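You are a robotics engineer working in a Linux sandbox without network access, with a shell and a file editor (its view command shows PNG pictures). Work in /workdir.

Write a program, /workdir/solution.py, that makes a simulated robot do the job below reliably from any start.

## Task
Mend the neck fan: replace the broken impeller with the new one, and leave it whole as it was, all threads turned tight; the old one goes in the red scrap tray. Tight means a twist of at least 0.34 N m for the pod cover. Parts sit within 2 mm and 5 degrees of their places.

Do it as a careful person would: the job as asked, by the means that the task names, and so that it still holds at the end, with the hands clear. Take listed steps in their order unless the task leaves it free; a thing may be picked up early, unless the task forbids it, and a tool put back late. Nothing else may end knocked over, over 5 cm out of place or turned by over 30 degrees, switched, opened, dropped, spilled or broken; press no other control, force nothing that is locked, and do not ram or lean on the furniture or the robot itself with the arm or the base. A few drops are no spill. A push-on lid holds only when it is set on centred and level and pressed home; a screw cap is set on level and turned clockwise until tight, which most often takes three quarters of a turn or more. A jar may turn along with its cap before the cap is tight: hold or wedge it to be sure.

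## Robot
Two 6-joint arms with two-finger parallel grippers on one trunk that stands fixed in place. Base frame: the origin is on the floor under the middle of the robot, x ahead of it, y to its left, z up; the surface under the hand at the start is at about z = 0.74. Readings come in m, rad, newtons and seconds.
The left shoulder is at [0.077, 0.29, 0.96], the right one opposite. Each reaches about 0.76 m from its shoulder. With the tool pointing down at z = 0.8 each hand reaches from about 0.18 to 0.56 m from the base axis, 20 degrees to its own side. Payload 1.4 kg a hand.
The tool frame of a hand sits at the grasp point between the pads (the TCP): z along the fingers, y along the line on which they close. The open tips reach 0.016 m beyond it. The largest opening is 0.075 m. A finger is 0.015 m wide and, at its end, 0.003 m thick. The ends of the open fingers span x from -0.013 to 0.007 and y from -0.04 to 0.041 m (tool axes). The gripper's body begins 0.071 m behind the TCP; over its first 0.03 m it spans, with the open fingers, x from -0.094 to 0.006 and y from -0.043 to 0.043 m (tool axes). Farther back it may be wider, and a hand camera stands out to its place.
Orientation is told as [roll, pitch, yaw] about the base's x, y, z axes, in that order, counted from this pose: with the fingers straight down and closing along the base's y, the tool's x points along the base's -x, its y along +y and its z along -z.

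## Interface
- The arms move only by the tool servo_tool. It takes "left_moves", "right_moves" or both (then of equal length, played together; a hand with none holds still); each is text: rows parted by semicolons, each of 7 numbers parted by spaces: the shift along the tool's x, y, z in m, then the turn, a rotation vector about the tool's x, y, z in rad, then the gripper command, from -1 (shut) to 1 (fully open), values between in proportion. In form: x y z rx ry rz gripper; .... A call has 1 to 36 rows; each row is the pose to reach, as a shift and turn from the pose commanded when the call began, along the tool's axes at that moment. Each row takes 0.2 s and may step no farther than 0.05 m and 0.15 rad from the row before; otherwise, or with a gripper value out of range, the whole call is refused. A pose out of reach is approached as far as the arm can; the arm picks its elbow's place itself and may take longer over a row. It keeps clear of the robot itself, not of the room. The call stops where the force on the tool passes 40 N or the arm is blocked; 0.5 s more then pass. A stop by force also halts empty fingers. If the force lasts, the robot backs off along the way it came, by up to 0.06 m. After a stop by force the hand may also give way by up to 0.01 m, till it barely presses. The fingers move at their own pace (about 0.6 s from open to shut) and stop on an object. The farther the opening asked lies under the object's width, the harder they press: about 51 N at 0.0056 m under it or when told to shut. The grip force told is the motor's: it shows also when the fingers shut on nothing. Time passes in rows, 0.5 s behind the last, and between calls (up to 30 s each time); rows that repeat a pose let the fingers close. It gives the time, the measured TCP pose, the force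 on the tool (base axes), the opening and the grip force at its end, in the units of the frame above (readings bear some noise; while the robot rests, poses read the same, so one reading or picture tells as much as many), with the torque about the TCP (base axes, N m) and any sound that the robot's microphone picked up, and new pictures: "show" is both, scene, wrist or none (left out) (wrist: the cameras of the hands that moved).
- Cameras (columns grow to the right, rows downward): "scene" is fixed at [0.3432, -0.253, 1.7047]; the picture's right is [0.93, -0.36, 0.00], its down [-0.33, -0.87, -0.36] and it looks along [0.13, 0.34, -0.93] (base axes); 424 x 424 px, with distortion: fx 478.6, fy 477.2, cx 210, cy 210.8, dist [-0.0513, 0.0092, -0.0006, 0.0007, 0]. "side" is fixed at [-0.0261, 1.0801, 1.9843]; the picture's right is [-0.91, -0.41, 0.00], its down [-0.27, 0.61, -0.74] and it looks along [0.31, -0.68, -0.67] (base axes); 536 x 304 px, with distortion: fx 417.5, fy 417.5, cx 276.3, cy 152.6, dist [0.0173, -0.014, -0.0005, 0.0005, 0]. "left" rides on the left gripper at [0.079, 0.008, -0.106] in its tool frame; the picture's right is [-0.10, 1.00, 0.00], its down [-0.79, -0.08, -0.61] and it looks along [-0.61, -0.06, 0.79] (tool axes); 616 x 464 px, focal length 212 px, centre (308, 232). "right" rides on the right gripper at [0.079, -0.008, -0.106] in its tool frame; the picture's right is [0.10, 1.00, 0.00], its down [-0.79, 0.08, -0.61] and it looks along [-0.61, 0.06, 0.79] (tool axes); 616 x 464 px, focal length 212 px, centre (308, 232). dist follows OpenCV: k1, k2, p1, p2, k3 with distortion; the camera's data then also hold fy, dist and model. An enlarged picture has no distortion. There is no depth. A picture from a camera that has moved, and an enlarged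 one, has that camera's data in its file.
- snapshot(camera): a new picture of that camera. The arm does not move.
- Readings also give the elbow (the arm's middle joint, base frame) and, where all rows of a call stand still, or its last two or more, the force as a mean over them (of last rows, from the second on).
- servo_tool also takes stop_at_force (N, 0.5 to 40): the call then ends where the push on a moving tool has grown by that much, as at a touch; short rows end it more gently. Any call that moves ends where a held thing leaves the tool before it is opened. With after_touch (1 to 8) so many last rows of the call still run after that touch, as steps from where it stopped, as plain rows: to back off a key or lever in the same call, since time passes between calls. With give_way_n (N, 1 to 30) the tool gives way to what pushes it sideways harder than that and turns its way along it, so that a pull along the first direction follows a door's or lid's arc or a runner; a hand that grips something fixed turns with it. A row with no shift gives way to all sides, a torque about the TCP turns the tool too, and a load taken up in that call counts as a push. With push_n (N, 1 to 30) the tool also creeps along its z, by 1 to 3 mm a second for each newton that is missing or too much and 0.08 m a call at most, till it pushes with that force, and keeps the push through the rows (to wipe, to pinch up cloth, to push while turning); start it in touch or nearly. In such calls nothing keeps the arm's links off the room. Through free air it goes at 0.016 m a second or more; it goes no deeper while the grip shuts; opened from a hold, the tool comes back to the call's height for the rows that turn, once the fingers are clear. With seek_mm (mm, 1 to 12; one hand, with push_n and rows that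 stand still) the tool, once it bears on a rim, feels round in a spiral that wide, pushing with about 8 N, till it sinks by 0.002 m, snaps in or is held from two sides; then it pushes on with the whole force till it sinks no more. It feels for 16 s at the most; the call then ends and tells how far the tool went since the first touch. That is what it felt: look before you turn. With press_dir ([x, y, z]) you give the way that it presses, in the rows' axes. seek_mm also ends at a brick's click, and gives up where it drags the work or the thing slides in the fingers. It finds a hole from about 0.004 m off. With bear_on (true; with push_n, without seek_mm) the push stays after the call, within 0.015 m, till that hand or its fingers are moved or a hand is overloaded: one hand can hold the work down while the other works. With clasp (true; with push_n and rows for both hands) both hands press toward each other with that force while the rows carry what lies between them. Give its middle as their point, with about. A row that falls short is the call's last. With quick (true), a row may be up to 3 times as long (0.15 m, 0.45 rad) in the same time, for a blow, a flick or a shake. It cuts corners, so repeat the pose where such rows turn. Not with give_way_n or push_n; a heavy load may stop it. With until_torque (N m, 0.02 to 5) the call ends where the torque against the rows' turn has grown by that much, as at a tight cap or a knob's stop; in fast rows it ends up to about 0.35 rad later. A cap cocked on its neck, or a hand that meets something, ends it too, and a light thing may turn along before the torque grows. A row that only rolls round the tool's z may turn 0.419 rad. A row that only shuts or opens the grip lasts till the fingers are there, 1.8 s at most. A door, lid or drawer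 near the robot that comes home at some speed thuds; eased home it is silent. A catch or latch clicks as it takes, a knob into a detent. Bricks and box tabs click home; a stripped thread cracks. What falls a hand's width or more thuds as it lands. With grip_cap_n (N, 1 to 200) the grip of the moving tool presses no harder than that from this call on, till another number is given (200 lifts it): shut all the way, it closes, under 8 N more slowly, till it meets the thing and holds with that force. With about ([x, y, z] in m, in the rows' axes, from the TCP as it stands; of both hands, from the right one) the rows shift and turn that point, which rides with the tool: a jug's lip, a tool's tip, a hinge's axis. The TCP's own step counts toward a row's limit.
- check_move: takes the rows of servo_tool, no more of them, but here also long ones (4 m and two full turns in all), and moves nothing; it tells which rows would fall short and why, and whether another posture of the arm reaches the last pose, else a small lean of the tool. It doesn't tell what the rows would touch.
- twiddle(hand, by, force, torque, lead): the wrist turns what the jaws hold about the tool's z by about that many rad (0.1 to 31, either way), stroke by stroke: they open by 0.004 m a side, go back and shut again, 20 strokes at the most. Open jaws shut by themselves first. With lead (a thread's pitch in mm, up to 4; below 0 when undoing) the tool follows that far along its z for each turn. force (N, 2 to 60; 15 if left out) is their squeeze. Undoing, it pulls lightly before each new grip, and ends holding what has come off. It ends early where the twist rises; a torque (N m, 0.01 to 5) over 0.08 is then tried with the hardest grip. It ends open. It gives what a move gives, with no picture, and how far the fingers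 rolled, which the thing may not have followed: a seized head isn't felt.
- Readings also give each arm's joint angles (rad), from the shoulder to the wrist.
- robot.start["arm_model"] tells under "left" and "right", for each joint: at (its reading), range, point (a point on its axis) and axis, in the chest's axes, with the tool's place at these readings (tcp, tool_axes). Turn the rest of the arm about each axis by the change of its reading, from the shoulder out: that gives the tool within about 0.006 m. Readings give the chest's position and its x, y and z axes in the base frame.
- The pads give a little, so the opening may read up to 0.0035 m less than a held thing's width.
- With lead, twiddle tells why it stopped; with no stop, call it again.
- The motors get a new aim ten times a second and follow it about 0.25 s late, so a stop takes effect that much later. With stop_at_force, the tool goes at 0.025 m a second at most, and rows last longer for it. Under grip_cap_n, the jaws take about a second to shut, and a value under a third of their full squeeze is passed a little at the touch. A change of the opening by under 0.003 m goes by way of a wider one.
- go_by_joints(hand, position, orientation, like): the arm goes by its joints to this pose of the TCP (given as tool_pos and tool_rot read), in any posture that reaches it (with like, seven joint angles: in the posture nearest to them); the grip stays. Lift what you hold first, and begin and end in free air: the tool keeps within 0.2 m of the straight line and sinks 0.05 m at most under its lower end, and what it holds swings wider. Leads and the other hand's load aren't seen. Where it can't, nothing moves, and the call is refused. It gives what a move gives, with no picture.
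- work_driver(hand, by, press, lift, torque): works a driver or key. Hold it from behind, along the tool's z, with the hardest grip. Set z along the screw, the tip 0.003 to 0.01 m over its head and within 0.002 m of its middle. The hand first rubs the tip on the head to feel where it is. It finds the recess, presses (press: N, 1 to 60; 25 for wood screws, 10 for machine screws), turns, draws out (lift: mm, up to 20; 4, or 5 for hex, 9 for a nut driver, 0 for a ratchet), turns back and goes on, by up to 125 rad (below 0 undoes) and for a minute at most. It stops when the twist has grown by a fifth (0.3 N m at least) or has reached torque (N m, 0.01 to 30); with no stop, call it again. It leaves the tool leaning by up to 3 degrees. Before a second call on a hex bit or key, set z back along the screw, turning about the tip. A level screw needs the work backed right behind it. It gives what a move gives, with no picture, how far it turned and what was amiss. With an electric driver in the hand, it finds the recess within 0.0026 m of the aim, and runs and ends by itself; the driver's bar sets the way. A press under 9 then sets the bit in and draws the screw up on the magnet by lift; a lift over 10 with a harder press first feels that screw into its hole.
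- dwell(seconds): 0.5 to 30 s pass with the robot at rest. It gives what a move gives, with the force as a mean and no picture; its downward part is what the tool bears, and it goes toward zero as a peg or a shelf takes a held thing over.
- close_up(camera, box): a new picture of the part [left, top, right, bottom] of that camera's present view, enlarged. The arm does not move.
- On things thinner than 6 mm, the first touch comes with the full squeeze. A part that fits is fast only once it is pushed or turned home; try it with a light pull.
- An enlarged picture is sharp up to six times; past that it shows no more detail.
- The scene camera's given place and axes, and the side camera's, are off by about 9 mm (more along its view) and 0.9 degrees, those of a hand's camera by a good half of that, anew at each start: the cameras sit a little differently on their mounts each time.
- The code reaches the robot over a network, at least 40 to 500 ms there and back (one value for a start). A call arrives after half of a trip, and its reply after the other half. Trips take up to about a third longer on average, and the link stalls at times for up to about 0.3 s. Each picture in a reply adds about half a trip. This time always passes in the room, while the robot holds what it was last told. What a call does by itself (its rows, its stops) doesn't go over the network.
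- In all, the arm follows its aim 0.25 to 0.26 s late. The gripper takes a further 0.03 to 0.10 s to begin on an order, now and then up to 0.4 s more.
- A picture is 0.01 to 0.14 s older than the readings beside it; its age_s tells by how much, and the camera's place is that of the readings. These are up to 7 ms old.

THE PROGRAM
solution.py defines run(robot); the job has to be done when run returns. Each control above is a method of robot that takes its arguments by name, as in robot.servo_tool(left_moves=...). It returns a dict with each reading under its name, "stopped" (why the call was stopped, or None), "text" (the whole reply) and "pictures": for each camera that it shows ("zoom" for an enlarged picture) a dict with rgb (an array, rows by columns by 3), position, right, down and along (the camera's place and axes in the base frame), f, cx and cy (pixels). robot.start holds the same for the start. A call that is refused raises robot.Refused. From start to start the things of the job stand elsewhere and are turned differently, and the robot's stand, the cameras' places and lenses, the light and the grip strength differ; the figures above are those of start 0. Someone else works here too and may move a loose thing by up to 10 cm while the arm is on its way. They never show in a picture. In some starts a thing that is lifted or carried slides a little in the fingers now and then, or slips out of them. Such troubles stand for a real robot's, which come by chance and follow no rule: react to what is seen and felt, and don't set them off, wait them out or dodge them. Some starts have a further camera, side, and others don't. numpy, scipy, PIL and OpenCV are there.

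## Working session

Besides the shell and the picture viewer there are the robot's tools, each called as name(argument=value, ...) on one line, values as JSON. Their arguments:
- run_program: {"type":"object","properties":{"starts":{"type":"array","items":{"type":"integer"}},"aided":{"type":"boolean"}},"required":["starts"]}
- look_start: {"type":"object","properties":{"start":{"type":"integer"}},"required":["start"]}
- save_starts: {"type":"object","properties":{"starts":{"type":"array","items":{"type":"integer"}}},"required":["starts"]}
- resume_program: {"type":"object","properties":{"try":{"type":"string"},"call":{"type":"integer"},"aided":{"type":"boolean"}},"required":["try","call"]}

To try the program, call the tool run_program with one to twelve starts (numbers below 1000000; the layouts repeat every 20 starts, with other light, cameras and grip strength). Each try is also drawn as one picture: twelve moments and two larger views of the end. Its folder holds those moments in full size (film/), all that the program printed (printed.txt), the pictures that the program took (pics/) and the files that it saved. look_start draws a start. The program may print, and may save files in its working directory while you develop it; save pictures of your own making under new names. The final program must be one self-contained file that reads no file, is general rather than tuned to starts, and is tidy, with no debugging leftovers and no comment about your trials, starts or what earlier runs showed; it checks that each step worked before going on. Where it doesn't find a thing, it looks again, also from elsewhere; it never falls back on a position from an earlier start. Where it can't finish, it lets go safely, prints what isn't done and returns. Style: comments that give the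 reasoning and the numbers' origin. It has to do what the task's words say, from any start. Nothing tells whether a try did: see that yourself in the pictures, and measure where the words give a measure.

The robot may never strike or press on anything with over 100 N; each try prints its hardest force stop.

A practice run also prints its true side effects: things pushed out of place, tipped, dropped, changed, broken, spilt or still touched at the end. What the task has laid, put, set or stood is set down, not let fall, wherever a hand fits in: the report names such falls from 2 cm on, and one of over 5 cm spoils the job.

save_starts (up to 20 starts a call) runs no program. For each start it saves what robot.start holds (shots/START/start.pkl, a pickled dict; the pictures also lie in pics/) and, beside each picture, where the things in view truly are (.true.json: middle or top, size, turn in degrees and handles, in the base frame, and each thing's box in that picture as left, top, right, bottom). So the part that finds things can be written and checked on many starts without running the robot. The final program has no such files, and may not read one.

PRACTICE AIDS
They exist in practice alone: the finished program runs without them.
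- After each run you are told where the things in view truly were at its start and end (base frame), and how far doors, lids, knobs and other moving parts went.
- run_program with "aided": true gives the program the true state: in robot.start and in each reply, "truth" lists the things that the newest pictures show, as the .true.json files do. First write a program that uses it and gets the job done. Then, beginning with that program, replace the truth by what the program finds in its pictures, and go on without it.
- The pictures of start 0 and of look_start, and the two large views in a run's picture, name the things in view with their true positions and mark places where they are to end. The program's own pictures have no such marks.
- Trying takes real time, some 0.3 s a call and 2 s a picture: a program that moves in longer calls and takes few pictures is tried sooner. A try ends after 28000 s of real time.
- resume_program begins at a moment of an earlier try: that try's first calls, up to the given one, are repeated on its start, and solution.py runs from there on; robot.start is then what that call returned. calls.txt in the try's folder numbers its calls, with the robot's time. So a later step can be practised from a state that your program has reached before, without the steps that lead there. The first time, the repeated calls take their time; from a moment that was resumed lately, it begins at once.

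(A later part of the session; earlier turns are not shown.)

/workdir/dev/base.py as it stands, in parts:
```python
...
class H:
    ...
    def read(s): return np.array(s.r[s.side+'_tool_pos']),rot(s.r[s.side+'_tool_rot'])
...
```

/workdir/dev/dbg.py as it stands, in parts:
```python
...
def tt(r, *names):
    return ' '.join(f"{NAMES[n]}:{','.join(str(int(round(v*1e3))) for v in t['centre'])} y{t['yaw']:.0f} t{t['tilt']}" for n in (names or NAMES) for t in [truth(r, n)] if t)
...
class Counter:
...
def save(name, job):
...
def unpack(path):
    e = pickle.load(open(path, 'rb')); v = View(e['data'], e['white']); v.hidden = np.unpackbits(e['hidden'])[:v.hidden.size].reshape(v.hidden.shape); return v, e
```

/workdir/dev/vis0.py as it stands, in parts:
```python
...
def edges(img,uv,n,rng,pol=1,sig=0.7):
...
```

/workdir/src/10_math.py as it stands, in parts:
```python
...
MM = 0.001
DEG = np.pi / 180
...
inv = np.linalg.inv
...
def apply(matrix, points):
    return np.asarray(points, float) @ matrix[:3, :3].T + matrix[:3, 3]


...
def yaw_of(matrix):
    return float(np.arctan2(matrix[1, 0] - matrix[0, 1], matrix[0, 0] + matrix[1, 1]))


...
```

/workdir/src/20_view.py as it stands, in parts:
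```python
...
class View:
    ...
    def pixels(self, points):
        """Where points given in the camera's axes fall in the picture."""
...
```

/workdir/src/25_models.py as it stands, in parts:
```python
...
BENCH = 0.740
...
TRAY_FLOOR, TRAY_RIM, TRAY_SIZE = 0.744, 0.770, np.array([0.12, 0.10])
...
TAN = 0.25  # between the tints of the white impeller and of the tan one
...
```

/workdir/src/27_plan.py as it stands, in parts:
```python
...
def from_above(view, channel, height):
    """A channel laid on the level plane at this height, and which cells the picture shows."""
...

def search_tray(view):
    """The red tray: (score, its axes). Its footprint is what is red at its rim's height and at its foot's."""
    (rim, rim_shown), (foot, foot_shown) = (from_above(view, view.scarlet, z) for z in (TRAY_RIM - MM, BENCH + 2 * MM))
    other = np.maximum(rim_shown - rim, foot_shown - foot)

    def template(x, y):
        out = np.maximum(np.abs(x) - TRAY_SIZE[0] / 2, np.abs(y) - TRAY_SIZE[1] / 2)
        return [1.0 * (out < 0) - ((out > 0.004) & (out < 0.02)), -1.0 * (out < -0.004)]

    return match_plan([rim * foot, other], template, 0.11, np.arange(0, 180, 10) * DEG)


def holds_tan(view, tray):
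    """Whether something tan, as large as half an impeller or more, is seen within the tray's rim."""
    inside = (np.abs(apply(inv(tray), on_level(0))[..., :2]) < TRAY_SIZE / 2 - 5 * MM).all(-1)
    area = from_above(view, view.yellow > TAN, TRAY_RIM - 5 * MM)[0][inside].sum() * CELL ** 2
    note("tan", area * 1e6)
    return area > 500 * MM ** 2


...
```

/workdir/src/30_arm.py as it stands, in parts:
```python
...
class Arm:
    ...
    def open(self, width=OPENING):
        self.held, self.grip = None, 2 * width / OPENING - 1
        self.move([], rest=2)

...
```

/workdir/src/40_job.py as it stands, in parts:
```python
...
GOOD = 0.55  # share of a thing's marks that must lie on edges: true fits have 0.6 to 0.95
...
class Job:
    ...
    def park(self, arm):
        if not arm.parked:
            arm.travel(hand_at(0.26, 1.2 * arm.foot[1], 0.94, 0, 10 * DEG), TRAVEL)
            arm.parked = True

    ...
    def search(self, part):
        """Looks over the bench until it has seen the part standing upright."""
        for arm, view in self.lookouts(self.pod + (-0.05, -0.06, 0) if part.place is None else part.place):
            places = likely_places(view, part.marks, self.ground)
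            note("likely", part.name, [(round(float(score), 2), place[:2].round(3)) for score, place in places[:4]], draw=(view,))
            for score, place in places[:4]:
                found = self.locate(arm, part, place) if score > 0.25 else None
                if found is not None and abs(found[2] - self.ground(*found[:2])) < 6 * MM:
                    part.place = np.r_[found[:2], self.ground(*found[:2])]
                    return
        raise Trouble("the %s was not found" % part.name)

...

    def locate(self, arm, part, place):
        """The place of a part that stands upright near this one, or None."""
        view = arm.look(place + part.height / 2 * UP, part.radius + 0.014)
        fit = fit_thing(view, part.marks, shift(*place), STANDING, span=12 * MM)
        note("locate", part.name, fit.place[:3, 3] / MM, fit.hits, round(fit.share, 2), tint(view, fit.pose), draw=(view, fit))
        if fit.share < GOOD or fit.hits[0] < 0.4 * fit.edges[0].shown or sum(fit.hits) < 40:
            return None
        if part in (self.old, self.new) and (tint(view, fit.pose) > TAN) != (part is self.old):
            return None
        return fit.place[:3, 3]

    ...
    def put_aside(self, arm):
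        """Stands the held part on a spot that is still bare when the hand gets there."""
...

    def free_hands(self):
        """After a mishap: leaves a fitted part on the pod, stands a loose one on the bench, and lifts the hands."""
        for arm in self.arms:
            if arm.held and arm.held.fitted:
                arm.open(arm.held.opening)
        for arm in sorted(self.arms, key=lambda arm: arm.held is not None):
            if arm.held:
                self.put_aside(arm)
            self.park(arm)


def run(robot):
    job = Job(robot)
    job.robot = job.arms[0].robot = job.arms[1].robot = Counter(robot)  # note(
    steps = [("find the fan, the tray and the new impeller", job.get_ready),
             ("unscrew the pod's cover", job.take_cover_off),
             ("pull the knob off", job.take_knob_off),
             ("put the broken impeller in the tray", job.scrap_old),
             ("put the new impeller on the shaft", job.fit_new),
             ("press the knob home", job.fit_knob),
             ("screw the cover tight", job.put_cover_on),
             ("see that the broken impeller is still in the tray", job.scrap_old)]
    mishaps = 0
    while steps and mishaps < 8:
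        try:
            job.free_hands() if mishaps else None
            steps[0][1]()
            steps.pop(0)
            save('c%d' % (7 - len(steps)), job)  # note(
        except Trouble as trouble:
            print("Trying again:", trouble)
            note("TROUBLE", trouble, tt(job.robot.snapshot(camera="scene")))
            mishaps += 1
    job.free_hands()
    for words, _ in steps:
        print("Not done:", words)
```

```bash
cd /workdir; cat src/30_arm.py; cat dev/build.sh dev/dbg.py dev/L.sh dev/lib.py; ls runs/026_start7 runs/026_start7/d | head -120
```

```text
# ---------------------------------------------------------------- the arms

JOINTS = [0, 1, 3, 4, 5, 6]  # the third of the seven readings is a joint that never moves
OPENING = 0.075
PLAY = 0.12 * DEG  # a joint's play: the tool lies about 1 mm off, by the way that it last moved


def hand_at(x, y, z, yaw, lean):
    """The tool pose that puts the fingertips' lowest corner here, the fingers pointing outward by lean."""
    return upright(x, y, z, yaw) @ pose(turn((0, -lean, 0)) @ FINGERS_DOWN) @ shift(*-TIP)


def raised(matrix, height):
    return shift(0, 0, height) @ matrix


class Arm:
    """One arm, moved in true poses.

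    The readings are off by degrees. Nearly all of that is a fixed offset in each joint, so the true
    tool pose is taken as  shift(base) . chain(readings + offsets) . nudge(tool),  and these fifteen
    numbers are fitted to every pose at which the hand's camera has seen the fan's board."""

    PRIOR = np.r_[np.array([2, 1.5, 1.5, 2.5, 2.5, 3.5]) * DEG, 0.02, 0.02, 0.003, [0.4 * DEG] * 3, [0.8 * MM] * 3]

    def __init__(self, robot, side):
        self.robot, self.side = robot, side
        model = robot.start["arm_model"][side]
        self.zero = np.array(model["at"])[JOINTS]
        self.limits = np.array(model["range"])[JOINTS]
        self.pivots = np.array(model["point"])[JOINTS]
        self.axes = np.array(model["axis"])[JOINTS]
        self.axes /= norm(self.axes, axis=1)[:, None]
        self.chest = pose(np.array(robot.start["chest axes"]).T, robot.start["chest position"])
        left, _, right = np.linalg.svd(np.array(model["tool_axes"]).T)
        self.home = pose(left @ right, model["tcp"])
        self.foot = apply(self.chest, self.pivots[0])[:2]
        self.errors = np.zeros(15)
        self.doubt = np.diag(self.PRIOR ** 2)
        self.sightings = []
        self.sounds = ""  # what was heard since the fingers last shut
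        self.take(robot.start)
        self.command = self.read
        self.trust = 1
        self.grip = 1.0
        self.mount = inv(self.read) @ View(robot.start["pictures"][side]).camera
        self.white = None
        self.parked = False
        self.held, self.grasp = None, None  # the part in the fingers, and its pose in the tool's axes

    def take(self, reply):
        rotation = Rotation.from_euler("xyz", reply[self.side + "_tool_rot"]).as_matrix() @ FINGERS_DOWN
        self.read = pose(rotation, reply[self.side + "_tool_pos"])
        # The pose is told more finely than the joint angles are, so the angles are solved from it.
        self.joints = self.solve(self.read, np.array(reply[self.side + "_joint angles"])[JOINTS])[0]
        self.width = reply[self.side + "_grip_width"]
        self.force = np.array(reply[self.side + "_contact_force"])
        self.twist = reply[self.side + "_moment"][2]
        self.stopped = reply.get("stopped")
        self.sounds += " ".join(row for row in reply.get("text", "").splitlines() if row.startswith("heard"))

    def chain(self, joints):
        """The tool's pose, and how each joint nudges it (6 x 6, in the tool's axes)."""
        link, axes, pivots = self.chest, [], []
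        for axis, pivot, angle in zip(self.axes, self.pivots, joints - self.zero):
            axes.append(link[:3, :3] @ axis)
            pivots.append(apply(link, pivot))
            rotation = turn(axis * angle)
            link = link @ pose(rotation, pivot - rotation @ pivot)
        tool = link @ self.home
        axes = np.array(axes)
        levers = np.cross(axes, tool[:3, 3] - np.array(pivots))
        return tool, np.c_[axes @ tool[:3, :3], levers @ tool[:3, :3]].T

    def solve(self, goal, seed):
        """Joint angles for a tool pose, and whether they reach it."""
        joints, scale = np.array(seed, float), np.array([0.2, 0.2, 0.2, 1, 1, 1])
        for _ in range(25):
            tool, slope = self.chain(joints)
            miss, slope = gap(tool, goal) * scale, slope * scale[:, None]
            if norm(miss) < 1e-5:
                return joints, True
            step = np.linalg.solve(slope.T @ slope + 1e-6 * np.eye(6), slope.T @ miss)
            joints = np.clip(joints + step * min(1, 0.5 / np.abs(step).max()), *self.limits.T)
        return joints, False

    def true_pose(self, joints, errors=None):
        """The true tool pose at these readings, and its slope with the fifteen errors."""
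        errors = self.errors if errors is None else errors
        tool, slope = self.chain(joints + errors[:6])
        by_base = np.r_[np.zeros((3, 3)), tool[:3, :3].T]
        return shift(*errors[6:9]) @ tool @ nudge(errors[9:]), np.c_[slope, by_base, np.eye(6)]

    def readings_for(self, goal, seed):
        joints, reached = self.solve(shift(*-self.errors[6:9]) @ goal @ inv(nudge(self.errors[9:])), seed + self.errors[:6])
        return joints - self.errors[:6], reached

    @property
    def tool(self):
        return self.true_pose(self.joints)[0]

    @staticmethod
    def scatter(slope):
        """Covariance of the tool's pose that the fifteen errors do not explain."""
        return PLAY ** 2 * slope[:, :6] @ slope[:, :6].T + spread(*[0.1 * DEG] * 3, *[0.3 * MM] * 3)

    def expect(self):
        tool, slope = self.true_pose(self.joints)
        return tool, slope @ self.doubt @ slope.T + self.scatter(slope)

    def learn(self, tool, information):
        """Fits the errors anew, with this sighting of the tool's true pose among the last forty."""
        self.sightings = self.sightings[-39:] + [(self.joints, tool, inv(information + 1e-3 * np.eye(6)))]
        for _ in range(3):
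            total = np.diag(self.PRIOR ** -2.0)
            pull = -total @ self.errors
            for joints, seen, covariance in self.sightings:
                tool, slope = self.true_pose(joints)
                miss, weight = gap(tool, seen), inv(covariance + self.scatter(slope))
                if len(self.sightings) > 3:
                    weight = weight / (1 + miss @ weight @ miss / 40)
                total, pull = total + slope.T @ weight @ slope, pull + slope.T @ weight @ miss
            self.doubt = inv(total)
            self.errors = self.errors + self.doubt @ pull

    def heading(self, place):
        """The yaw at which the fingers point straight away from the arm's foot."""
        return float(np.arctan2(place[1] - self.foot[1], place[0] - self.foot[0]))

    def reaches(self, *tools):
        """Whether the arm reaches these poses with 15 mm to spare, short of its joints' stops."""
        for tool in tools:
            heading = self.heading(tool[:3, 3])
            joints, reached = self.readings_for(upright(0, 0, 0, heading) @ shift(15 * MM, 0, 0)
                                                @ upright(0, 0, 0, -heading) @ tool, self.zero)
            if not reached or (np.abs(joints[:, None] - self.limits).min(1)[3:] < 5 * DEG).any():
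                return False
        return True

    def move(self, way, rest=1, free=True, **options):
        """Goes through true tool poses, a row each, and repeats the last row rest times.

        Rows count from the robot's last command, which is not told. self.command is the reading at
        which that command lets the arm rest, and every move through free air corrects it."""
        rows, last, seed = [], self.command, self.joints
        for goal in way:
            seed, reached = self.readings_for(goal, seed)
            if not reached:
                raise Trouble("a pose is out of the %s arm's reach" % self.side)
            rows += line(last, self.chain(seed)[0], 0.045, 0.14)
            last = rows[-1]
        rows += [last] * rest
        self.stopped = None
        while rows and not self.stopped:
            batch, rows = rows[:36], rows[36:]
            text = "; ".join(" ".join("%.6f" % value for value in (*step[3:], *step[:3], self.grip))
                             for step in (gap(self.command, row) for row in batch))
            self.take(self.robot.servo_tool(**{self.side + "_moves": text}, **options))
            self.command = batch[-1]
        self.parked = False
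        miss = gap(self.command, self.read)
        if self.stopped or "push_n" in options:
            self.command, self.trust = self.read, 0
        elif free and way:
            self.trust = min(self.trust + 1, 3) if norm(miss[3:]) < 4 * MM else 1
            self.command = self.command @ nudge(miss / self.trust)
        if self.held and self.width < self.held.radius:
            raise Slipped(self)

    def go(self, goal, step=0.03):
        """Goes straight to a pose through free air, and makes sure that it is there."""
        for _ in range(3):
            self.move(line(self.tool, goal, step))
            if norm(gap(self.tool, goal)[3:]) < 5 * MM:
                return
            if self.stopped and norm(self.force) > 25:
                break
        raise Trouble("the %s hand is held up on its way" % self.side)

    def travel(self, goal, height):
        """Goes up, across with the tool's middle at this height or more, and down."""
        start = self.tool
        first, second = (raised(end, max(0, height - end[2, 3])) for end in (start, goal))
        way = line(start, first, 0.015) + [first] + line(first, second) + [second] + line(second, goal, 0.015)
        self.move(way)
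        if norm(gap(self.tool, goal)[3:]) > 5 * MM:
            self.go(raised(self.tool, max(0, height - self.tool[2, 3])))
            self.go(second)
            self.go(goal)

    def aside(self, distance):
        """A shift across the arm's heading, which its first joint makes alone."""
        heading = self.heading(self.tool[:3, 3])
        return shift(-distance * np.sin(heading), distance * np.cos(heading), 0)

    def settle(self, goal):
        """Comes to a pose from above and from one side, so that play and friction always lie the same way."""
        back = self.aside(-3.5 * MM) @ raised(goal, 4 * MM)
        self.move(line(self.tool, back, 0.015) + [back, raised(goal, 3 * MM), goal])

    def press(self, force, rows=5, **options):
        down = [float(value) for value in self.read[:3, :3].T @ -UP]
        self.move([], rest=rows, push_n=force, press_dir=down, **options)

    def open(self, width=OPENING):
        self.held, self.grip = None, 2 * width / OPENING - 1
        self.move([], rest=2)

    def shut(self, force):
        self.grip, self.sounds = -1.0, ""
        self.move([], rest=4, grip_cap_n=force)

    def look(self, point=None, radius=None):
        """The hand camera's whole view, or a close-up that shows so much round a point."""
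        if point is None:
            picture = self.robot.snapshot(camera=self.side)["pictures"][self.side]
        else:
            x, y, depth = apply(inv(self.tool @ self.mount), point)
            half = np.clip(212 * radius / depth, 39, 231) * np.array([616 / 464, 1])  # 39: six times enlarged
            middle = np.clip(212 * np.array([x, y]) / depth + [308, 232], half, [616, 464] - half)
            box = [float(value) for value in (*(middle - half), *(middle + half))]
            picture = self.robot.close_up(camera=self.side, box=box)["pictures"]["zoom"]
        view = View(picture, self.white)
        view.camera = self.tool @ self.mount
        for solid in hand_solids(self.width):
            view.hide(apply(self.tool, solid))
        return view
cd /workdir; cat src/[1-4]?_*.py dev/dbg.py dev/$1.py > solution.py; python3 -m pyflakes solution.py 2>/dev/null; python3 -c "import ast;ast.parse(open('solution.py').read())"

# ---- development only
import pickle, os, sys, time
np.set_printoptions(precision=2, suppress=True, linewidth=200)
NAMES = {'pod cover': 'cov', 'retaining knob': 'knob', 'broken impeller': 'old', 'new impeller': 'new', 'neck fan body': 'body', 'red scrap tray': 'tray'}
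def truth(r, name):
    for t in r.get('truth', []):
        if t['name'] == name and 'centre' in t: return t
def tt(r, *names):
    return ' '.join(f"{NAMES[n]}:{','.join(str(int(round(v*1e3))) for v in t['centre'])} y{t['yaw']:.0f} t{t['tilt']}" for n in (names or NAMES) for t in [truth(r, n)] if t)
def draw(name, view, fits, scale=1):
    im = cv2.resize(view.rgb[..., ::-1].astype(np.uint8), None, fx=scale, fy=scale)
    for f in fits:
        for e in f.edges:
            for q, m in zip(e.found, e.misses(f.pose)):
                cv2.circle(im, tuple(np.round(((q + .5) * scale - .5)*8).astype(int)), 8, (0, 255, 0) if abs(m) < .7 else (0, 0, 255), -1, shift=3)
    cv2.imwrite(name, im)
_draw = draw
class Counter:
    now = None
    def __init__(s, robot): s.r = robot; s.n = 0; s.start = robot.start; s.Refused = robot.Refused; s.last = {}; s.truth = {}; Counter.now = s
    def __getattr__(s, k):
        def f(**kw):
            s.n += 1; r = getattr(s.r, k)(**kw)
            if 't' in r: s.last = r
            if r.get('pictures'): s.truth = r
            odd = [l[:140] for l in r['text'].split('\n') if not l.startswith(('left_', 'right_', 'chest', 't:', 'left joints', 'right joints', 'truth', 'picture', 'zoom', 'left:', 'right:', 'scene:'))]
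            if odd and k == 'servo_tool': note('!', *odd)
            return r
        return f
_log = []
def note(*a, draw=None, plan=None, arm=None, relief=None):
    c = Counter.now
    if not _log: _log.append(open('log.txt', 'w')); os.makedirs('d', exist_ok=True)
    if arm is not None: a = a + ('| F', arm.force, 'Mz', arm.twist, 'w', arm.width, 'tcp', arm.tool[:3, 3] / MM, 'cmd-read', (arm.command - arm.read)[:3, 3] / MM)
    if draw and a[0] in ('pod', 'locate', 'seat', 'under', 'tray', 'spot', 'likely'): a = a + ('||', tt(c.truth))
    print(c.n, 't%.0f' % c.last.get('t', 0), *[round(x, 4) if isinstance(x, float) else x for x in a], file=_log[0], flush=True)
    if draw:
        v = draw[0]; _draw('d/%03d_%s.jpg' % (c.n, a[0].replace(' ', '_')), v, draw[1:])
        pickle.dump(dict(data=dict(rgb=v.rgb.astype(np.uint8), f=v.focal[0], fy=v.focal[1], cx=v.centre[0] + .5, cy=v.centre[1] + .5, right=v.camera[:3, 0], down=v.camera[:3, 1], along=v.camera[:3, 2], position=v.camera[:3, 3]), white=v.white, hidden=np.packbits(v.hidden), place=getattr(draw[-1], 'place', None), truth=c.truth.get('truth')), open('d/%03d_%s.pkl' % (c.n, a[0].replace(' ', '_')), 'wb'))
    if relief is not None: cv2.imwrite('d/%03d_relief.png' % c.n, ((relief - .73) * 2900).clip(0, 255).astype(np.uint8)[::-1, ::-1])
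    if plan:
        bare, cost = plan; im = np.dstack([bare * 120, bare * 120, np.isfinite(cost) * 255]).astype(np.uint8); im[np.unravel_index(cost.argmin(), cost.shape)] = 255
        cv2.imwrite('d/%03d_%s.png' % (c.n, a[0]), im[::-1, ::-1])
def save(name, job):
    r = job.robot; job.robot = None
    for a in job.arms: a.robot = None
    import copy
    def plain(o): return dict(o.__dict__)
    st = dict(n=r.n, job={k: v for k, v in job.__dict__.items() if k not in ('arms', 'parts', 'cover', 'knob', 'old', 'new', 'views')}, arms=[{k: (v.name if k == 'held' and v else v) for k, v in a.__dict__.items()} for a in job.arms], parts=[{k: v for k, v in p.__dict__.items() if k in ('place', 'fitted', 'lying')} for p in job.parts])
    pickle.dump(st, open(name + '.pkl', 'wb')); job.robot = r
    for a in job.arms: a.robot = r
    note('CHECKPOINT', name)
def load(path, robot):
    st = pickle.load(open(path, 'rb')); robot.n = st['n']; real = robot.start
    robot.start = pickle.load(open('/workdir/shots/0/start.pkl', 'rb')); job = Job(robot); robot.start = real
    job.__dict__.update(st['job']); job.robot = robot
    for p, d in zip(job.parts, st['parts']): p.__dict__.update(d)
    for a, d in zip(job.arms, st['arms']):
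        a.__dict__.update(d); a.robot = robot; a.held = next((p for p in job.parts if p.name == a.held), None)
    return job
def unpack(path):
    e = pickle.load(open(path, 'rb')); v = View(e['data'], e['white']); v.hidden = np.unpackbits(e['hidden'])[:v.hidden.size].reshape(v.hidden.shape); return v, e
# usage: L.sh rundir [from-call] : compact log
awk -v n=${2:-0} '$1>=n' $1/log.txt | sed 's/||.*//; s/| cov.*//; s/  */ /g; s/\[ /[/g' | cut -c1-${3:-190}
import glob
for _f in sorted(glob.glob('/workdir/src/[1-4]?_*.py')) + ['/workdir/dev/dbg.py']: exec(open(_f).read())
from scipy.optimize import least_squares
def multi(entries, circles, axis0, reaches=(14, 8, 5, 3, 2), fixed=(), out='v/a.png', prior=(0.15*DEG, 0.4*MM), cols=2):
    """circles: name -> (r, z, channel fn, sign, part fn(cos to eye), zname); joint fit of the axis, radii, heights"""
    names = list(circles); n = len(entries)
    znames = sorted({c[5] for c in circles.values()}); z0 = {c[5]: c[1] for c in circles.values()}
    x = np.r_[axis0, [circles[k][0] for k in names], [z0[k] for k in znames], np.zeros(6 * n)]; x0 = x.copy(); m = 2 + len(names) + len(znames)
    views = [View(e['pic'], e['white']) for e in entries]
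    def cam(x, i): return inv(entries[i]['seen'] @ nudge(x[m + 6 * i:m + 6 * i + 6]) @ entries[i]['mount']) @ shift(x[0], x[1], 0)
    def rz(x, k): return x[2 + names.index(k)], x[2 + len(names) + znames.index(circles[k][5])]
    for reach in reaches:
        E = []
        for i, v in enumerate(views):
            eye = inv(cam(x, i))[:3, 3]; u = np.r_[eye[:2] / norm(eye[:2]), 0]
            for k in names:
                c = ring(*rz(x, k), 120); c = c[circles[k][4](c.out @ u)]
                e = Edges(v, cam(x, i), c, circles[k][2](v), circles[k][3], reach, 1.0); e.keep(e.strength > 0.012)
                E.append((i, k, e, e.points[:, :2] / norm(e.points[:, :2], axis=1)[:, None]))
        def res(x):
            r = []
            for i, k, e, d in E:
                R, z = rz(x, k); e.points = np.c_[d * R, np.full(len(d), z)]; r.append(e.misses(cam(x, i)))
            pr = [x[m:].reshape(-1, 6) / np.r_[[prior[0]] * 3, [prior[1]] * 3] * 0.7]
            fx = [(x[2 + len(names) + znames.index(k)] - z0[k]) / 1e-5 if k in znames else (x[2 + names.index(k)] - circles[k][0]) / 1e-5 for k in fixed]
            return np.r_[np.concatenate(r), pr[0].ravel(), fx]
        x = least_squares(res, x, loss='cauchy', f_scale=max(.5, reach / 4), x_scale=1e-3).x
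    res(x)
    print('axis', x[:2] / MM); print(x[m:].reshape(-1, 6) / np.r_[[DEG] * 3, [MM] * 3])
    for k in names: print(k, np.array(rz(x, k)) / MM, [(int((abs(e.misses(cam(x, i))) < .7).sum()), len(e.points)) for i, kk, e, d in E if kk == k])
    ims = []
    for j, v in enumerate(views):
        im = v.rgb[..., ::-1].astype(np.uint8).copy()
        for i, k, e, d in E:
            if i == j:
                for q, mm in zip(e.found, e.misses(cam(x, i))): cv2.circle(im, tuple(np.round(q * 8).astype(int)), 8, (0, 255, 0) if abs(mm) < .7 else (0, 0, 255), -1, shift=3)
        ims.append(im)
    while len(ims) % cols: ims.append(ims[0] * 0)
    cv2.imwrite(out, np.vstack([np.hstack(ims[k:k + cols]) for k in range(0, len(ims), cols)]))
    return x
runs/026_start7:
c0.pkl
c1.pkl
c2.pkl
calls.txt
d
film
film.png
log.txt
pics
printed.txt
solution.py

runs/026_start7/d:
006_mount.jpg
006_mount.pkl
007_sight.jpg
007_sight.pkl
009_sight.jpg
009_sight.pkl
011_sight.jpg
011_sight.pkl
013_sight.jpg
013_sight.pkl
017_mount.jpg
017_mount.pkl
018_sight.jpg
018_sight.pkl
020_sight.jpg
020_sight.pkl
022_sight.jpg
022_sight.pkl
024_sight.jpg
024_sight.pkl
027_tag.jpg
027_tag.pkl
029_tray.jpg
029_tray.pkl
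031_likely.jpg
031_likely.pkl
032_locate.jpg
032_locate.pkl
032_relief.png
035_locate.jpg
035_locate.pkl
037_locate.jpg
037_locate.pkl
039_locate.jpg
039_locate.pkl
041_locate.jpg
041_locate.pkl
046_locate.jpg
046_locate.pkl
052_locate.jpg
052_locate.pkl
057_grasp.jpg
057_grasp.pkl
057_parking.png
057_pod.jpg
057_pod.pkl
059_spot.jpg
059_spot.pkl
060_grasp.jpg
060_grasp.pkl
064_relief.png
067_pod.jpg
067_pod.pkl
069_pod.jpg
069_pod.pkl
071_pod.jpg
071_pod.pkl
073_pod.jpg
073_pod.pkl
075_pod.jpg
075_pod.pkl
077_pod.jpg
077_pod.pkl
079_pod.jpg
079_pod.pkl
081_pod.jpg
081_pod.pkl
091_parking.png
093_spot.jpg
093_spot.pkl
094_grasp.jpg
094_grasp.pkl
100_relief.png
100_tray.jpg
100_tray.pkl
102_pod.jpg
102_pod.pkl
104_pod.jpg
104_pod.pkl
106_pod.jpg
106_pod.pkl
108_pod.jpg
108_pod.pkl
110_pod.jpg
110_pod.pkl
114_under.jpg
114_under.pkl
115_grasp.jpg
115_grasp.pkl
121_tray.jpg
121_tray.pkl
123_tray.jpg
123_tray.pkl
125_tray.jpg
125_tray.pkl
127_tray.jpg
127_tray.pkl
129_tray.jpg
129_tray.pkl
131_tray.jpg
131_tray.pkl
133_tray.jpg
133_tray.pkl
137_tray.jpg
137_tray.pkl
139_tray.jpg
```

```bash
cd /workdir; cat dev/mont.py; python3 dev/mont.py v/a.png 2 616 runs/026_start7/d/{100_tray,114_under,121_tray,125_tray}.jpg
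```

```text
import sys,cv2,numpy as np,glob
# usage: mont.py out cols width files...
out,cols,w=sys.argv[1],int(sys.argv[2]),int(sys.argv[3]);t=[]
for f in sys.argv[4:]:
    im=cv2.imread(f);h=int(w*464/616)
    s=min(w/im.shape[1],h/im.shape[0]);im=cv2.resize(im,None,fx=s,fy=s,interpolation=cv2.INTER_AREA if s<1 else cv2.INTER_CUBIC)
    c=np.zeros((h,w,3),np.uint8);c[:min(h,im.shape[0]),:min(w,im.shape[1])]=im[:h,:w]
    p=f.split('/');cv2.putText(c,(p[1].split('start')[-1]+':' if p[0]=='runs' else '')+p[-1][:-4],(3,14),0,0.5,(0,255,255),1);t.append(c)
while len(t)%cols:t.append(np.zeros_like(t[0]))
cv2.imwrite(out,np.vstack([np.hstack(t[k:k+cols]) for k in range(0,len(t),cols)]))
```

View /workdir/v/a.png

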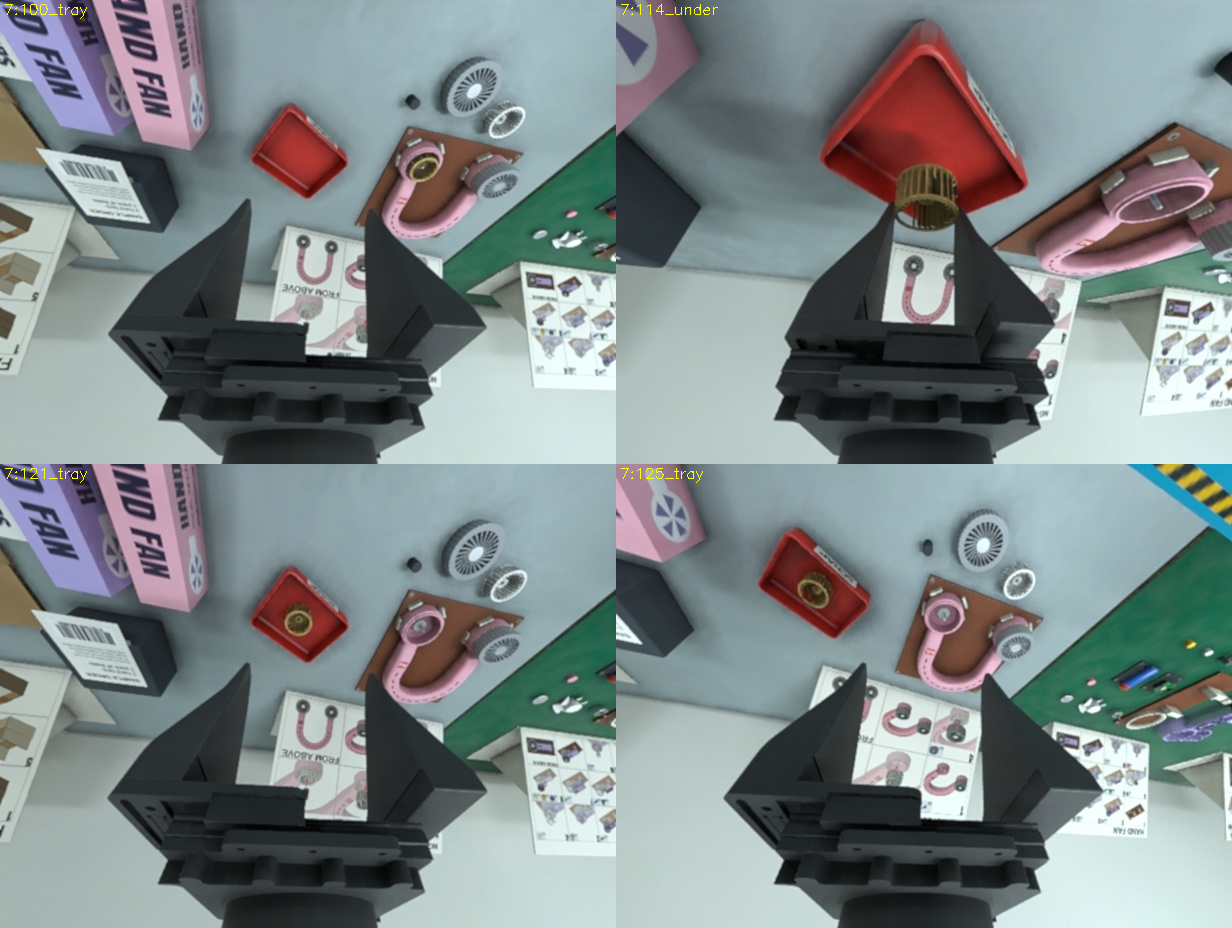

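```bash
cd /workdir; python3 - <<'E'
import re
s=open('src/27_plan.py').read()
old=s[s.index('def search_tray'):s.index('    other = np.maximum')]
new='''def search_tray(view):
    """The red tray: (score, its axes). Its footprint is what is red at its rim's height and at its foot's."""
    red = np.uint8(view.scarlet)
    for outline in cv2.findContours(red, cv2.RETR_EXTERNAL, cv2.CHAIN_APPROX_SIMPLE)[0]:
        cv2.fillConvexPoly(red, cv2.convexHull(outline), 1)  # its label, and what lies in it, count as red
    (rim, rim_shown), (foot, foot_shown) = (from_above(view, red, z) for z in (TRAY_RIM - MM, BENCH + 2 * MM))
'''
s=s.replace(old,new)
open('src/27_plan.py','w').write(s)
E
cat > dev/j1.py <<'E'
exec(open('/workdir/dev/lib.py').read())
def note(*a,**k): print('   ',*a)
for f in sorted(glob.glob('runs/026*/d/*_tray.pkl')+glob.glob('runs/026*/d/*_under.pkl')):
    if int(f.split('/')[-1][:3])>140: continue
    v,e=unpack(f); s,t=search_tray(v); print(f, round(s,2), t[:2,3]*1e3, yaw_of(t)/DEG, holds_tan(v,t))
E
python3 dev/j1.py; sh dev/L.sh runs/026_start12 | head -90 | grep -v -e ' pod ' -e hover
```

```text
    tan 159.63574
runs/026_start12/d/030_tray.pkl 0.95 [ 603. -124.] 140.0 False
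    tan 1198.6525
runs/026_start12/d/112_tray.pkl 0.87 [ 585. -121.] 140.0 True
    tan 318.19922
runs/026_start12/d/124_under.pkl 0.62 [ 588. -124.] 140.0 False
    tan 3918.12
runs/026_start12/d/132_tray.pkl 0.88 [ 585. -121.] 140.0 True
    tan 3776.3877
runs/026_start12/d/134_tray.pkl 0.88 [ 588. -124.] 140.0 True
    tan 3528.413
runs/026_start12/d/136_tray.pkl 0.9 [ 591. -121.] 140.0 True
    tan 3573.8088
runs/026_start12/d/138_tray.pkl 0.88 [ 582. -124.] 140.0 True
    tan 3591.9668
runs/026_start12/d/140_tray.pkl 0.88 [ 585. -121.] 140.0 True
    tan 491.53714
runs/026_start7/d/029_tray.pkl 0.92 [ 549. -181.] 59.99999999999999 False
    tan 512.5781
runs/026_start7/d/100_tray.pkl 0.91 [ 549. -181.] 59.99999999999999 True
    tan 323.31445
runs/026_start7/d/114_under.pkl 0.58 [ 552. -181.] 59.99999999999999 False
    tan 2800.969
runs/026_start7/d/121_tray.pkl 0.92 [ 549. -181.] 59.99999999999999 True
    tan 2450.927
runs/026_start7/d/123_tray.pkl 0.94 [ 549. -184.] 59.99999999999999 True
    tan 2756.6719
runs/026_start7/d/125_tray.pkl 0.94 [ 552. -181.] 59.99999999999999 True
    tan 2513.7334
runs/026_start7/d/127_tray.pkl 0.89 [ 543. -184.] 59.99999999999999 True
    tan 3109.14
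runs/026_start7/d/129_tray.pkl 0.87 [ 549. -181.] 59.99999999999999 True
    tan 2820.955
runs/026_start7/d/131_tray.pkl 0.84 [ 555. -181.] 59.99999999999999 True
    tan 2429.9648
runs/026_start7/d/133_tray.pkl 0.9 [ 543. -187.] 59.99999999999999 True
    tan 2822.625
runs/026_start7/d/137_tray.pkl 0.91 [ 549. -181.] 59.99999999999999 True
    tan 2592.712
runs/026_start7/d/139_tray.pkl 0.93 [ 549. -187.] 59.99999999999999 True
3 t6 board 0.8796 [0.51 0.13] 0.0
6 t11 mount left [72] [-0.06 0.24 0.04] [-5.31 3.62 4.52]
7 t11 sight left [50, 36, 8, 31, 28] [-0.99 1.92 -2.86] [-4.31 -5.21 2.05]
9 t15 sight left [50, 35, 6, 5, 27] [0.24 0.1 0.41] [0.94 -1.44 0.16]
11 t18 sight left [50, 25, 5, 18, 24] [0.28 -0.02 0.1 ] [-0.31 -0.11 -0.1 ]
13 t20 sight left [50, 31, 6, 15, 35] [-0.04 -0.03 -0.08] [-0.88 2.31 0.28]
17 t30 mount right [69] [-0.15 0.18 -0.31] [-1.69 1.87 5.78]
18 t30 sight right [50, 9, 7, 32, 22] [-1.59 0.17 1.76] [3.72 -6.43 -2.29]
20 t34 sight right [50, 3, 12, 49, 25] [-0.01 -0.43 0.05] [-0.74 -4.42 -1.59]
22 t36 sight right [50, 3, 5, 28, 20] [-0.04 0.19 -0.18] [0.34 0.9 0.06]
24 t39 sight right [50, 3, 9, 44, 22] [-0.06 0.01 0.01] [-0.1 0.69 0.53]
28 t48 tag [8.7 0.09]
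30 t52 tray 0.8685 [0.6 -0.12] 140.0 
32 t54 likely new impeller [(0.51, array([0.4 , 0.11])), (0.31, array([0.46, -0.37])), (0.31, array([0.54, 0.05])), (0.3, array([0.39, -0.29]))] 
33 t54 locate new impeller [398.36 110.25 739.98] [31, 30, 16, 19] 0.49 0.0246 
34 t54 locate new impeller [450.21 -367.43 742.29] [14, 10, 1, 1] 0.13 -0.0849 
35 t54 locate new impeller [532.62 44.78 745.15] [15, 10, 7, 3] 0.18 -0.0127 
36 t54 locate new impeller [393.14 -286.86 740.15] [11, 8, 4, 4] 0.14 -0.0879 
38 t59 likely new impeller [(0.29, array([0.39, -0.29])), (0.29, array([0.46, -0.37])), (0.28, array([0.52, -0.37])), (0.28, array([0.52, -0.29]))] 
39 t59 locate new impeller [395.22 -287.9 742.49] [5, 8, 4, 0] 0.09 -0.0867 
40 t59 locate new impeller [445.89 -369.47 741.37] [6, 12, 1, 1] 0.1 -0.0848 
41 t59 locate new impeller [511.51 -373.43 737.61] [14, 8, 2, 1] 0.13 -0.0845 
42 t59 locate new impeller [511.32 -301.09 740.7 ] [3, 3, 6, 15] 0.14 -0.0018 
44 t64 likely new impeller [(0.52, array([0.4 , 0.11])), (0.28, array([0.51, -0.3 ])), (0.27, array([0.42, -0.3 ])), (0.26, array([0.53, 0.05]))] 
45 t64 locate new impeller [395.19 112.39 739.84] [28, 42, 20, 26] 0.6 0.0241 
45 t64 CHECKPOINT c0
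45 t64 choice cover left 0.0 20.0 -4.1304
47 t71 locate cover [509.99 61.44 768.82] [24, 75] 0.71 -0.0047 
49 t73 locate cover [510.15 62.42 768.5 ] [27, 72] 0.71 -0.0029 
51 t75 locate cover [510.33 62.51 768.71] [31, 75] 0.76 -0.0031 
53 t77 locate cover [510.26 62.33 768.95] [31, 74] 0.75 -0.0044 
55 t79 locate cover [509.58 62.25 768.5 ] [32, 75] 0.76 -0.0042 
55 t79 round [0.3 -0.63 0.29]
56 t81 shut 0.0586 | F [1.4 -0.6 1.5] Mz -0.03 w 0.0586 tcp [508.82 65.04 794.08] cmd-read [-0.37 0.38 1.06]
57 t84 undo -0.16 | F [-7.2 4.6 0.3] Mz -0.16 w 0.0586 tcp [507.09 59.61 795.09] cmd-read [-0.82 2.07 0.9 ]
60 t89 locate cover [512.37 62.36 769.61] [31, 76] 0.76 -0.004 
62 t92 shut 0.0587 | F [-5.8 2.6 -0.8] Mz 0.03 w 0.0587 tcp [510.79 66.34 794.1 ] cmd-read [0.43 -0.41 2.07]
63 t95 undo -0.05 | F [-6.1 4. -0.1] Mz -0.05 w 0.0587 tcp [507.18 60.49 795.78] cmd-read [1.46 1.34 1.29]
66 t100 locate cover [512.55 62.23 769.76] [34, 78] 0.8 -0.0031 
68 t103 shut 0.0581 | F [-6.3 2.8 1.2] Mz 0.04 w 0.0581 tcp [510.68 66.74 795.49] cmd-read [0.58 -0.71 0.87]
69 t106 undo -0.08 | F [7.4 -3. 3.4] Mz -0.08 w 0.0581 tcp [506.17 60.18 795.56] cmd-read [2.38 1.42 1.71]
71 t108 grasp cover -0.4569 [-0.19 0.1 0.27] 110 116 0.83
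71 t108 lift 4.848 | F [1.9 -1.3 -2.6] Mz 0.04 w 0.0581 tcp [505.67 60.56 800.65] cmd-read [0.46 -0.38 4.92]
71 t108 parking cover
71 t108 carry [795. 795. 795. 795. 795. 795. 787. 781. 777.]
73 t112 spot [0.41 0.04] 0.0018 
74 t112 grasp cover -0.4955 [-0.16 0.09 0.23] 114 118 0.84
76 t117 set cover [-0.85 -0.46 1.25] | F [-2.5 0.5 5.1] Mz 0.05 w 0.0581 tcp [406.67 37.41 766.79] cmd-read [0. 0. 0.]
78 t120 CHECKPOINT c1
78 t120 choice knob right 0.0 32.0 5.8854
93 t144 round [-0.59 0.4 0.41]
94 t147 shut 0.0117 | F [-6.3 -5.9 1.8] Mz 0.0 w 0.0117 tcp [505.73 61.42 797.65] cmd-read [0.19 -0.42 0.27]
97 t155 hold [-5.1 5.5 22. ] | F [-5.1 5.5 22. ] Mz -0.09 w 0.0001 tcp [509.48 170.91 805.49] cmd-read [0. 0. 0.]
98 t158 ! heard: pop
98 t158 pull heard: pop | F [1.4 0.8 -3.1] Mz 0.01 w 0.0117 tcp [505.61 61.91 807.75] cmd-read [0.09 -0.32 2.59]
103 t166 parking knob
103 t166 carry [787. 787. 787. 787. 787. 782. 782.]
105 t169 spot [0.46 -0.01] 0.0 
106 t169 grasp knob 0.3741 [-0.16 0.02 0.28] 61 60 0.7
108 t175 set knob [0.4 -0.09 -2.53] | F [-5.3 -5.3 6.5] Mz 0.03 w 0.0117 tcp [458.13 -13.04 768.33] cmd-read [0. 0. 0.]
110 t178 CHECKPOINT c2
112 t182 tray 0.7873 [0.59 -0.12] 140.0 
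112 t182 choice broken impeller right 0.0 32.0 5.8854
120 t192 round [-0.07 -0.11 0.3 ]
121 t195 shut 0.039 | F [-5.4 -5. 0.2] Mz -0.01 w 0.039 tcp [506.35 61.02 789.39] cmd-read [-0.82 0.32 0.42]
122 t198 carry [785. 785. 785. 785. 785. 785. 781. 778.02 778.02 778.02 778.02 778.02 778.02 778.02 778.02]
124 t202 under 0.4926 [3. 3.] 150.0 
125 t202 grasp broken impeller 0.1815 [-0.83 0.07 1.15] 120 146 0.85
127 t208 set broken impeller [0.96 1.59 -2.06] | F [-3.2 -1.2 3.3] Mz 0.04 w 0.039 tcp [584.98 -120.89 774.78] cmd-read [0. 0. 0.]
132 t216 tray 0.1942 [0.59 -0.12] 140.0 
134 t218 tray 0.2302 [0.59 -0.12] 140.0 
136 t221 tray 0.1648 [0.59 -0.12] 140.0 
```

```bash
cd /workdir; cat > dev/j1.py <<'E'
exec(open('/workdir/dev/lib.py').read())
def note(*a,**k): pass
ims=[]
for f in ['runs/026_start12/d/112_tray.pkl','runs/026_start12/d/132_tray.pkl','runs/026_start7/d/100_tray.pkl','runs/026_start7/d/121_tray.pkl']:
    v,e=unpack(f); s,t=search_tray(v)
    c=np.int32(v.pixels(apply(inv(v.camera),apply(t,(0,0,.755)))))
    sl=(slice(c[1]-60,c[1]+60),slice(c[0]-60,c[0]+60))
    tan=(v.yellow>TAN)&(v.red<0.2+v.yellow)
    row=[v.rgb[sl][...,::-1].astype(np.uint8)]+[np.dstack([np.uint8(np.clip(x[sl],0,1)*255)]*3) for x in (v.yellow,v.red/2,tan)]
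    ims.append(np.hstack(row))
    print(v.red[sl][55:65,55:65].mean(),v.yellow[sl][55:65,55:65].mean())
cv2.imwrite('v/a.png',cv2.resize(np.vstack(ims),None,fx=2,fy=2))
E
python3 dev/j1.py; grep -h "locate" runs/02[0-6]*/log.txt | grep -i impeller | sed 's/||.*//' | tail -20
```

```text
1.2244272 0.13939297
0.281458 0.49270782
1.2428422 0.12163856
0.2768017 0.4366234
30 t47 locate new impeller [438.88  85.25 739.58] 0.88 | cov:505,23,780 y-90 t0 knob:505,23,778 y-90 t0 old:505,23,768 y-90 t0 new:428,100,752 y-150 t0 body:572,85,769 y-90 t0
122 t207 locate new impeller [439.67  85.23 739.25] 0.97 | cov:403,15,752 y100 t0 knob:486,-57,750 y-95 t0 old:540,-163,756 y-110 t0 new:428,100,752 y-150 t0 body:572,86,769 y-90 t0
124 t209 locate new impeller [439.7   85.58 739.53] 0.95 | cov:403,15,752 y100 t0 knob:486,-57,750 y-95 t0 old:540,-163,756 y-110 t0 new:428,100,752 y-150 t0 body:572,86,769 y-90 t0
126 t211 locate new impeller [439.57  85.26 739.38] 0.94 | cov:403,15,752 y100 t0 knob:486,-57,750 y-95 t0 old:540,-163,756 y-110 t0 new:428,100,752 y-150 t0 body:572,86,769 y-90 t0
128 t213 locate new impeller [439.35  84.66 739.64] 0.89 | cov:403,15,752 y100 t0 knob:486,-57,750 y-95 t0 old:540,-163,756 y-110 t0 new:428,100,752 y-150 t0 body:572,86,769 y-90 t0
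31 t53 locate new impeller [380.62   7.12 741.16] 0.88 | cov:405,123,780 y-90 t0 knob:405,123,778 y-90 t0 old:405,123,768 y-90 t0 new:379,2,752 y75 t0 body:472,185,769 y-90 t0
105 t197 locate new impeller [381.45   5.81 741.27] 0.96 | cov:307,143,752 y104 t0 knob:337,68,750 y-87 t0 old:511,-20,756 y-109 t0 new:379,2,752 y75 t0 body:472,185,769 y-90 t0
107 t199 locate new impeller [381.94   6.42 741.23] 0.96 | cov:307,143,752 y104 t0 knob:337,68,750 y-87 t0 old:511,-20,756 y-109 t0 new:379,2,752 y75 t0 body:472,185,769 y-90 t0
109 t201 locate new impeller [382.21   6.06 741.22] 0.96 | cov:307,143,752 y104 t0 knob:337,68,750 y-87 t0 old:511,-20,756 y-109 t0 new:379,2,752 y75 t0 body:472,185,769 y-90 t0
111 t203 locate new impeller [381.02   5.26 741.43] 0.93 | cov:307,143,752 y104 t0 knob:337,68,750 y-87 t0 old:511,-20,756 y-109 t0 new:379,2,752 y75 t0 body:472,185,769 y-90 t0
33 t54 locate new impeller [398.36 110.25 739.98] [31, 30, 16, 19] 0.49 0.0246 
34 t54 locate new impeller [ 450.21 -367.43  742.29] [14, 10, 1, 1] 0.13 -0.0849 
35 t54 locate new impeller [532.62  44.78 745.15] [15, 10, 7, 3] 0.18 -0.0127 
36 t54 locate new impeller [ 393.14 -286.86  740.15] [11, 8, 4, 4] 0.14 -0.0879 
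39 t59 locate new impeller [ 395.22 -287.9   742.49] [5, 8, 4, 0] 0.09 -0.0867 
40 t59 locate new impeller [ 445.89 -369.47  741.37] [6, 12, 1, 1] 0.1 -0.0848 
41 t59 locate new impeller [ 511.51 -373.43  737.61] [14, 8, 2, 1] 0.13 -0.0845 
42 t59 locate new impeller [ 511.32 -301.09  740.7 ] [3, 3, 6, 15] 0.14 -0.0018 
45 t64 locate new impeller [395.19 112.39 739.84] [28, 42, 20, 26] 0.6 0.0241 
32 t51 locate new impeller [440.77  86.84 735.58] [58, 35, 6, 9] 0.56 0.0385 
```

View /workdir/v/a.png

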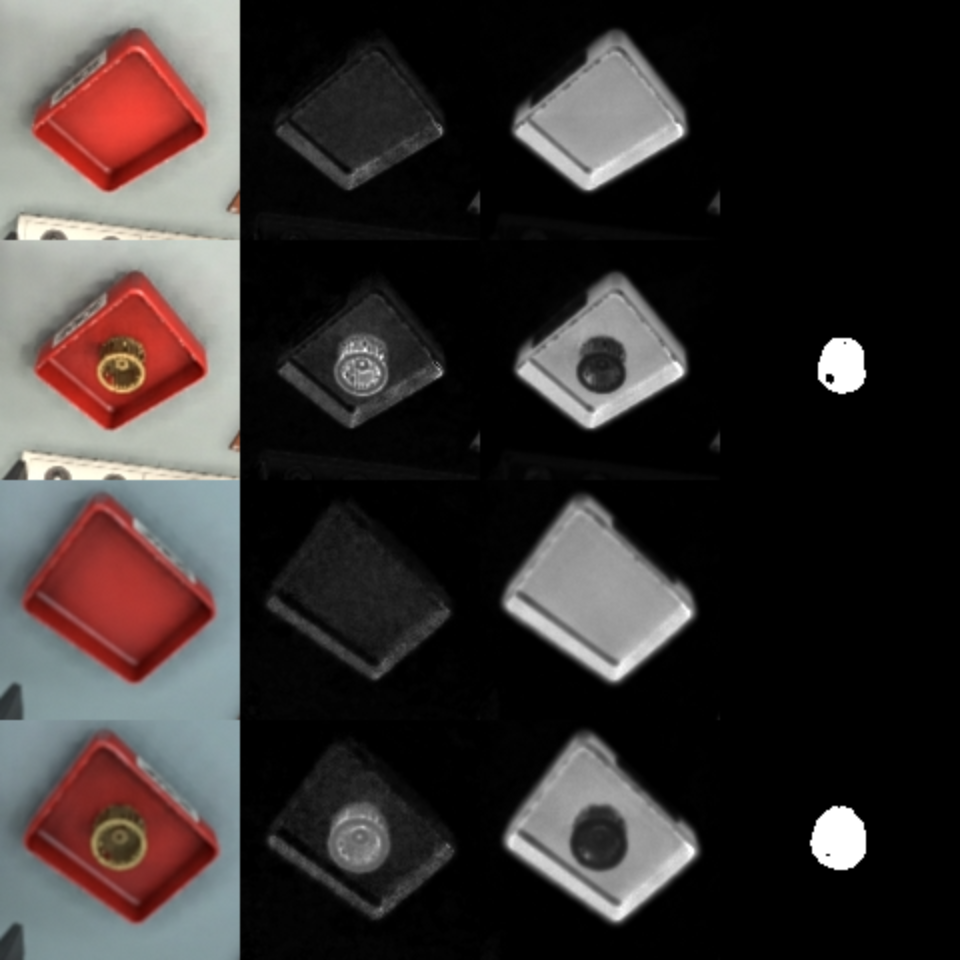

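```bash
cd /workdir; python3 - <<'E'
s=open('src/27_plan.py').read()
s=s.replace("from_above(view, view.yellow > TAN, TRAY_RIM","from_above(view, (view.yellow > TAN) & (view.red < view.yellow + 0.2), TRAY_RIM")
open('src/27_plan.py','w').write(s)
s=open('src/40_job.py').read()
s=s.replace('''    def locate(self, arm, part, place):
        """The place of a part that stands upright near this one, or None."""''','''    def locate(self, arm, part, place, share=GOOD):
        """The place of a part that stands upright near this one, or None."""''')
s=s.replace("if fit.share < GOOD or fit.hits[0] < 0.4 * fit.edges[0].shown or","if fit.share < share or fit.hits[0] < 0.7 * share * fit.edges[0].shown or")
s=s.replace("found = self.locate(arm, part, place) if score > 0.25 else None","found = self.locate(arm, part, place, 0.4) if score > 0.25 else None  # from afar it is blurred")
s=s[:s.index("    def free_hands(self):")]+'''    def free_hands(self):
        """Leaves a fitted part on the pod, stands a loose one on the bench, and takes both hands away."""
        for arm in self.arms:
            if arm.held and arm.held.fitted:
                arm.open(arm.held.opening)
        for arm in sorted(self.arms, key=lambda arm: arm.held is not None):
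            if arm.held:
                self.put_aside(arm)
            self.park(arm)

    def attempt(self, step):
        """Whether a step works at one of four tries; each of them starts with free hands."""
        for count in range(4):
            try:
                if count:
                    self.free_hands()
                step()
                return True
            except (Trouble, self.robot.Refused) as trouble:
                print("Mishap:", trouble)
                note("TROUBLE", trouble, tt(self.robot.snapshot(camera="scene")))
        return False


def run(robot):
    job = Job(robot)
    job.robot = job.arms[0].robot = job.arms[1].robot = Counter(robot)  # note(
    steps = [("find the fan, the tray and the new impeller", job.get_ready),
             ("unscrew the pod's cover", job.take_cover_off),
             ("pull the knob off", job.take_knob_off),
             ("put the broken impeller in the tray", job.scrap_old),
             ("put the new impeller on the shaft", job.fit_new),
             ("press the knob home", job.fit_knob),
             ("screw the cover tight", job.put_cover_on),
             ("see that the broken impeller is still in the tray", job.scrap_old)]
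    while steps and job.attempt(steps[0][1]):
        steps.pop(0)
        save('c%d' % (7 - len(steps)), job)  # note(
    if not job.attempt(job.free_hands):
        steps.append(("take the hands away", None))
    for words, _ in steps:
        print("Not done:", words)
'''
open('src/40_job.py','w').write(s)
E
cat dev/r0.py; sh dev/build.sh r0
```

```text
(no output)
```

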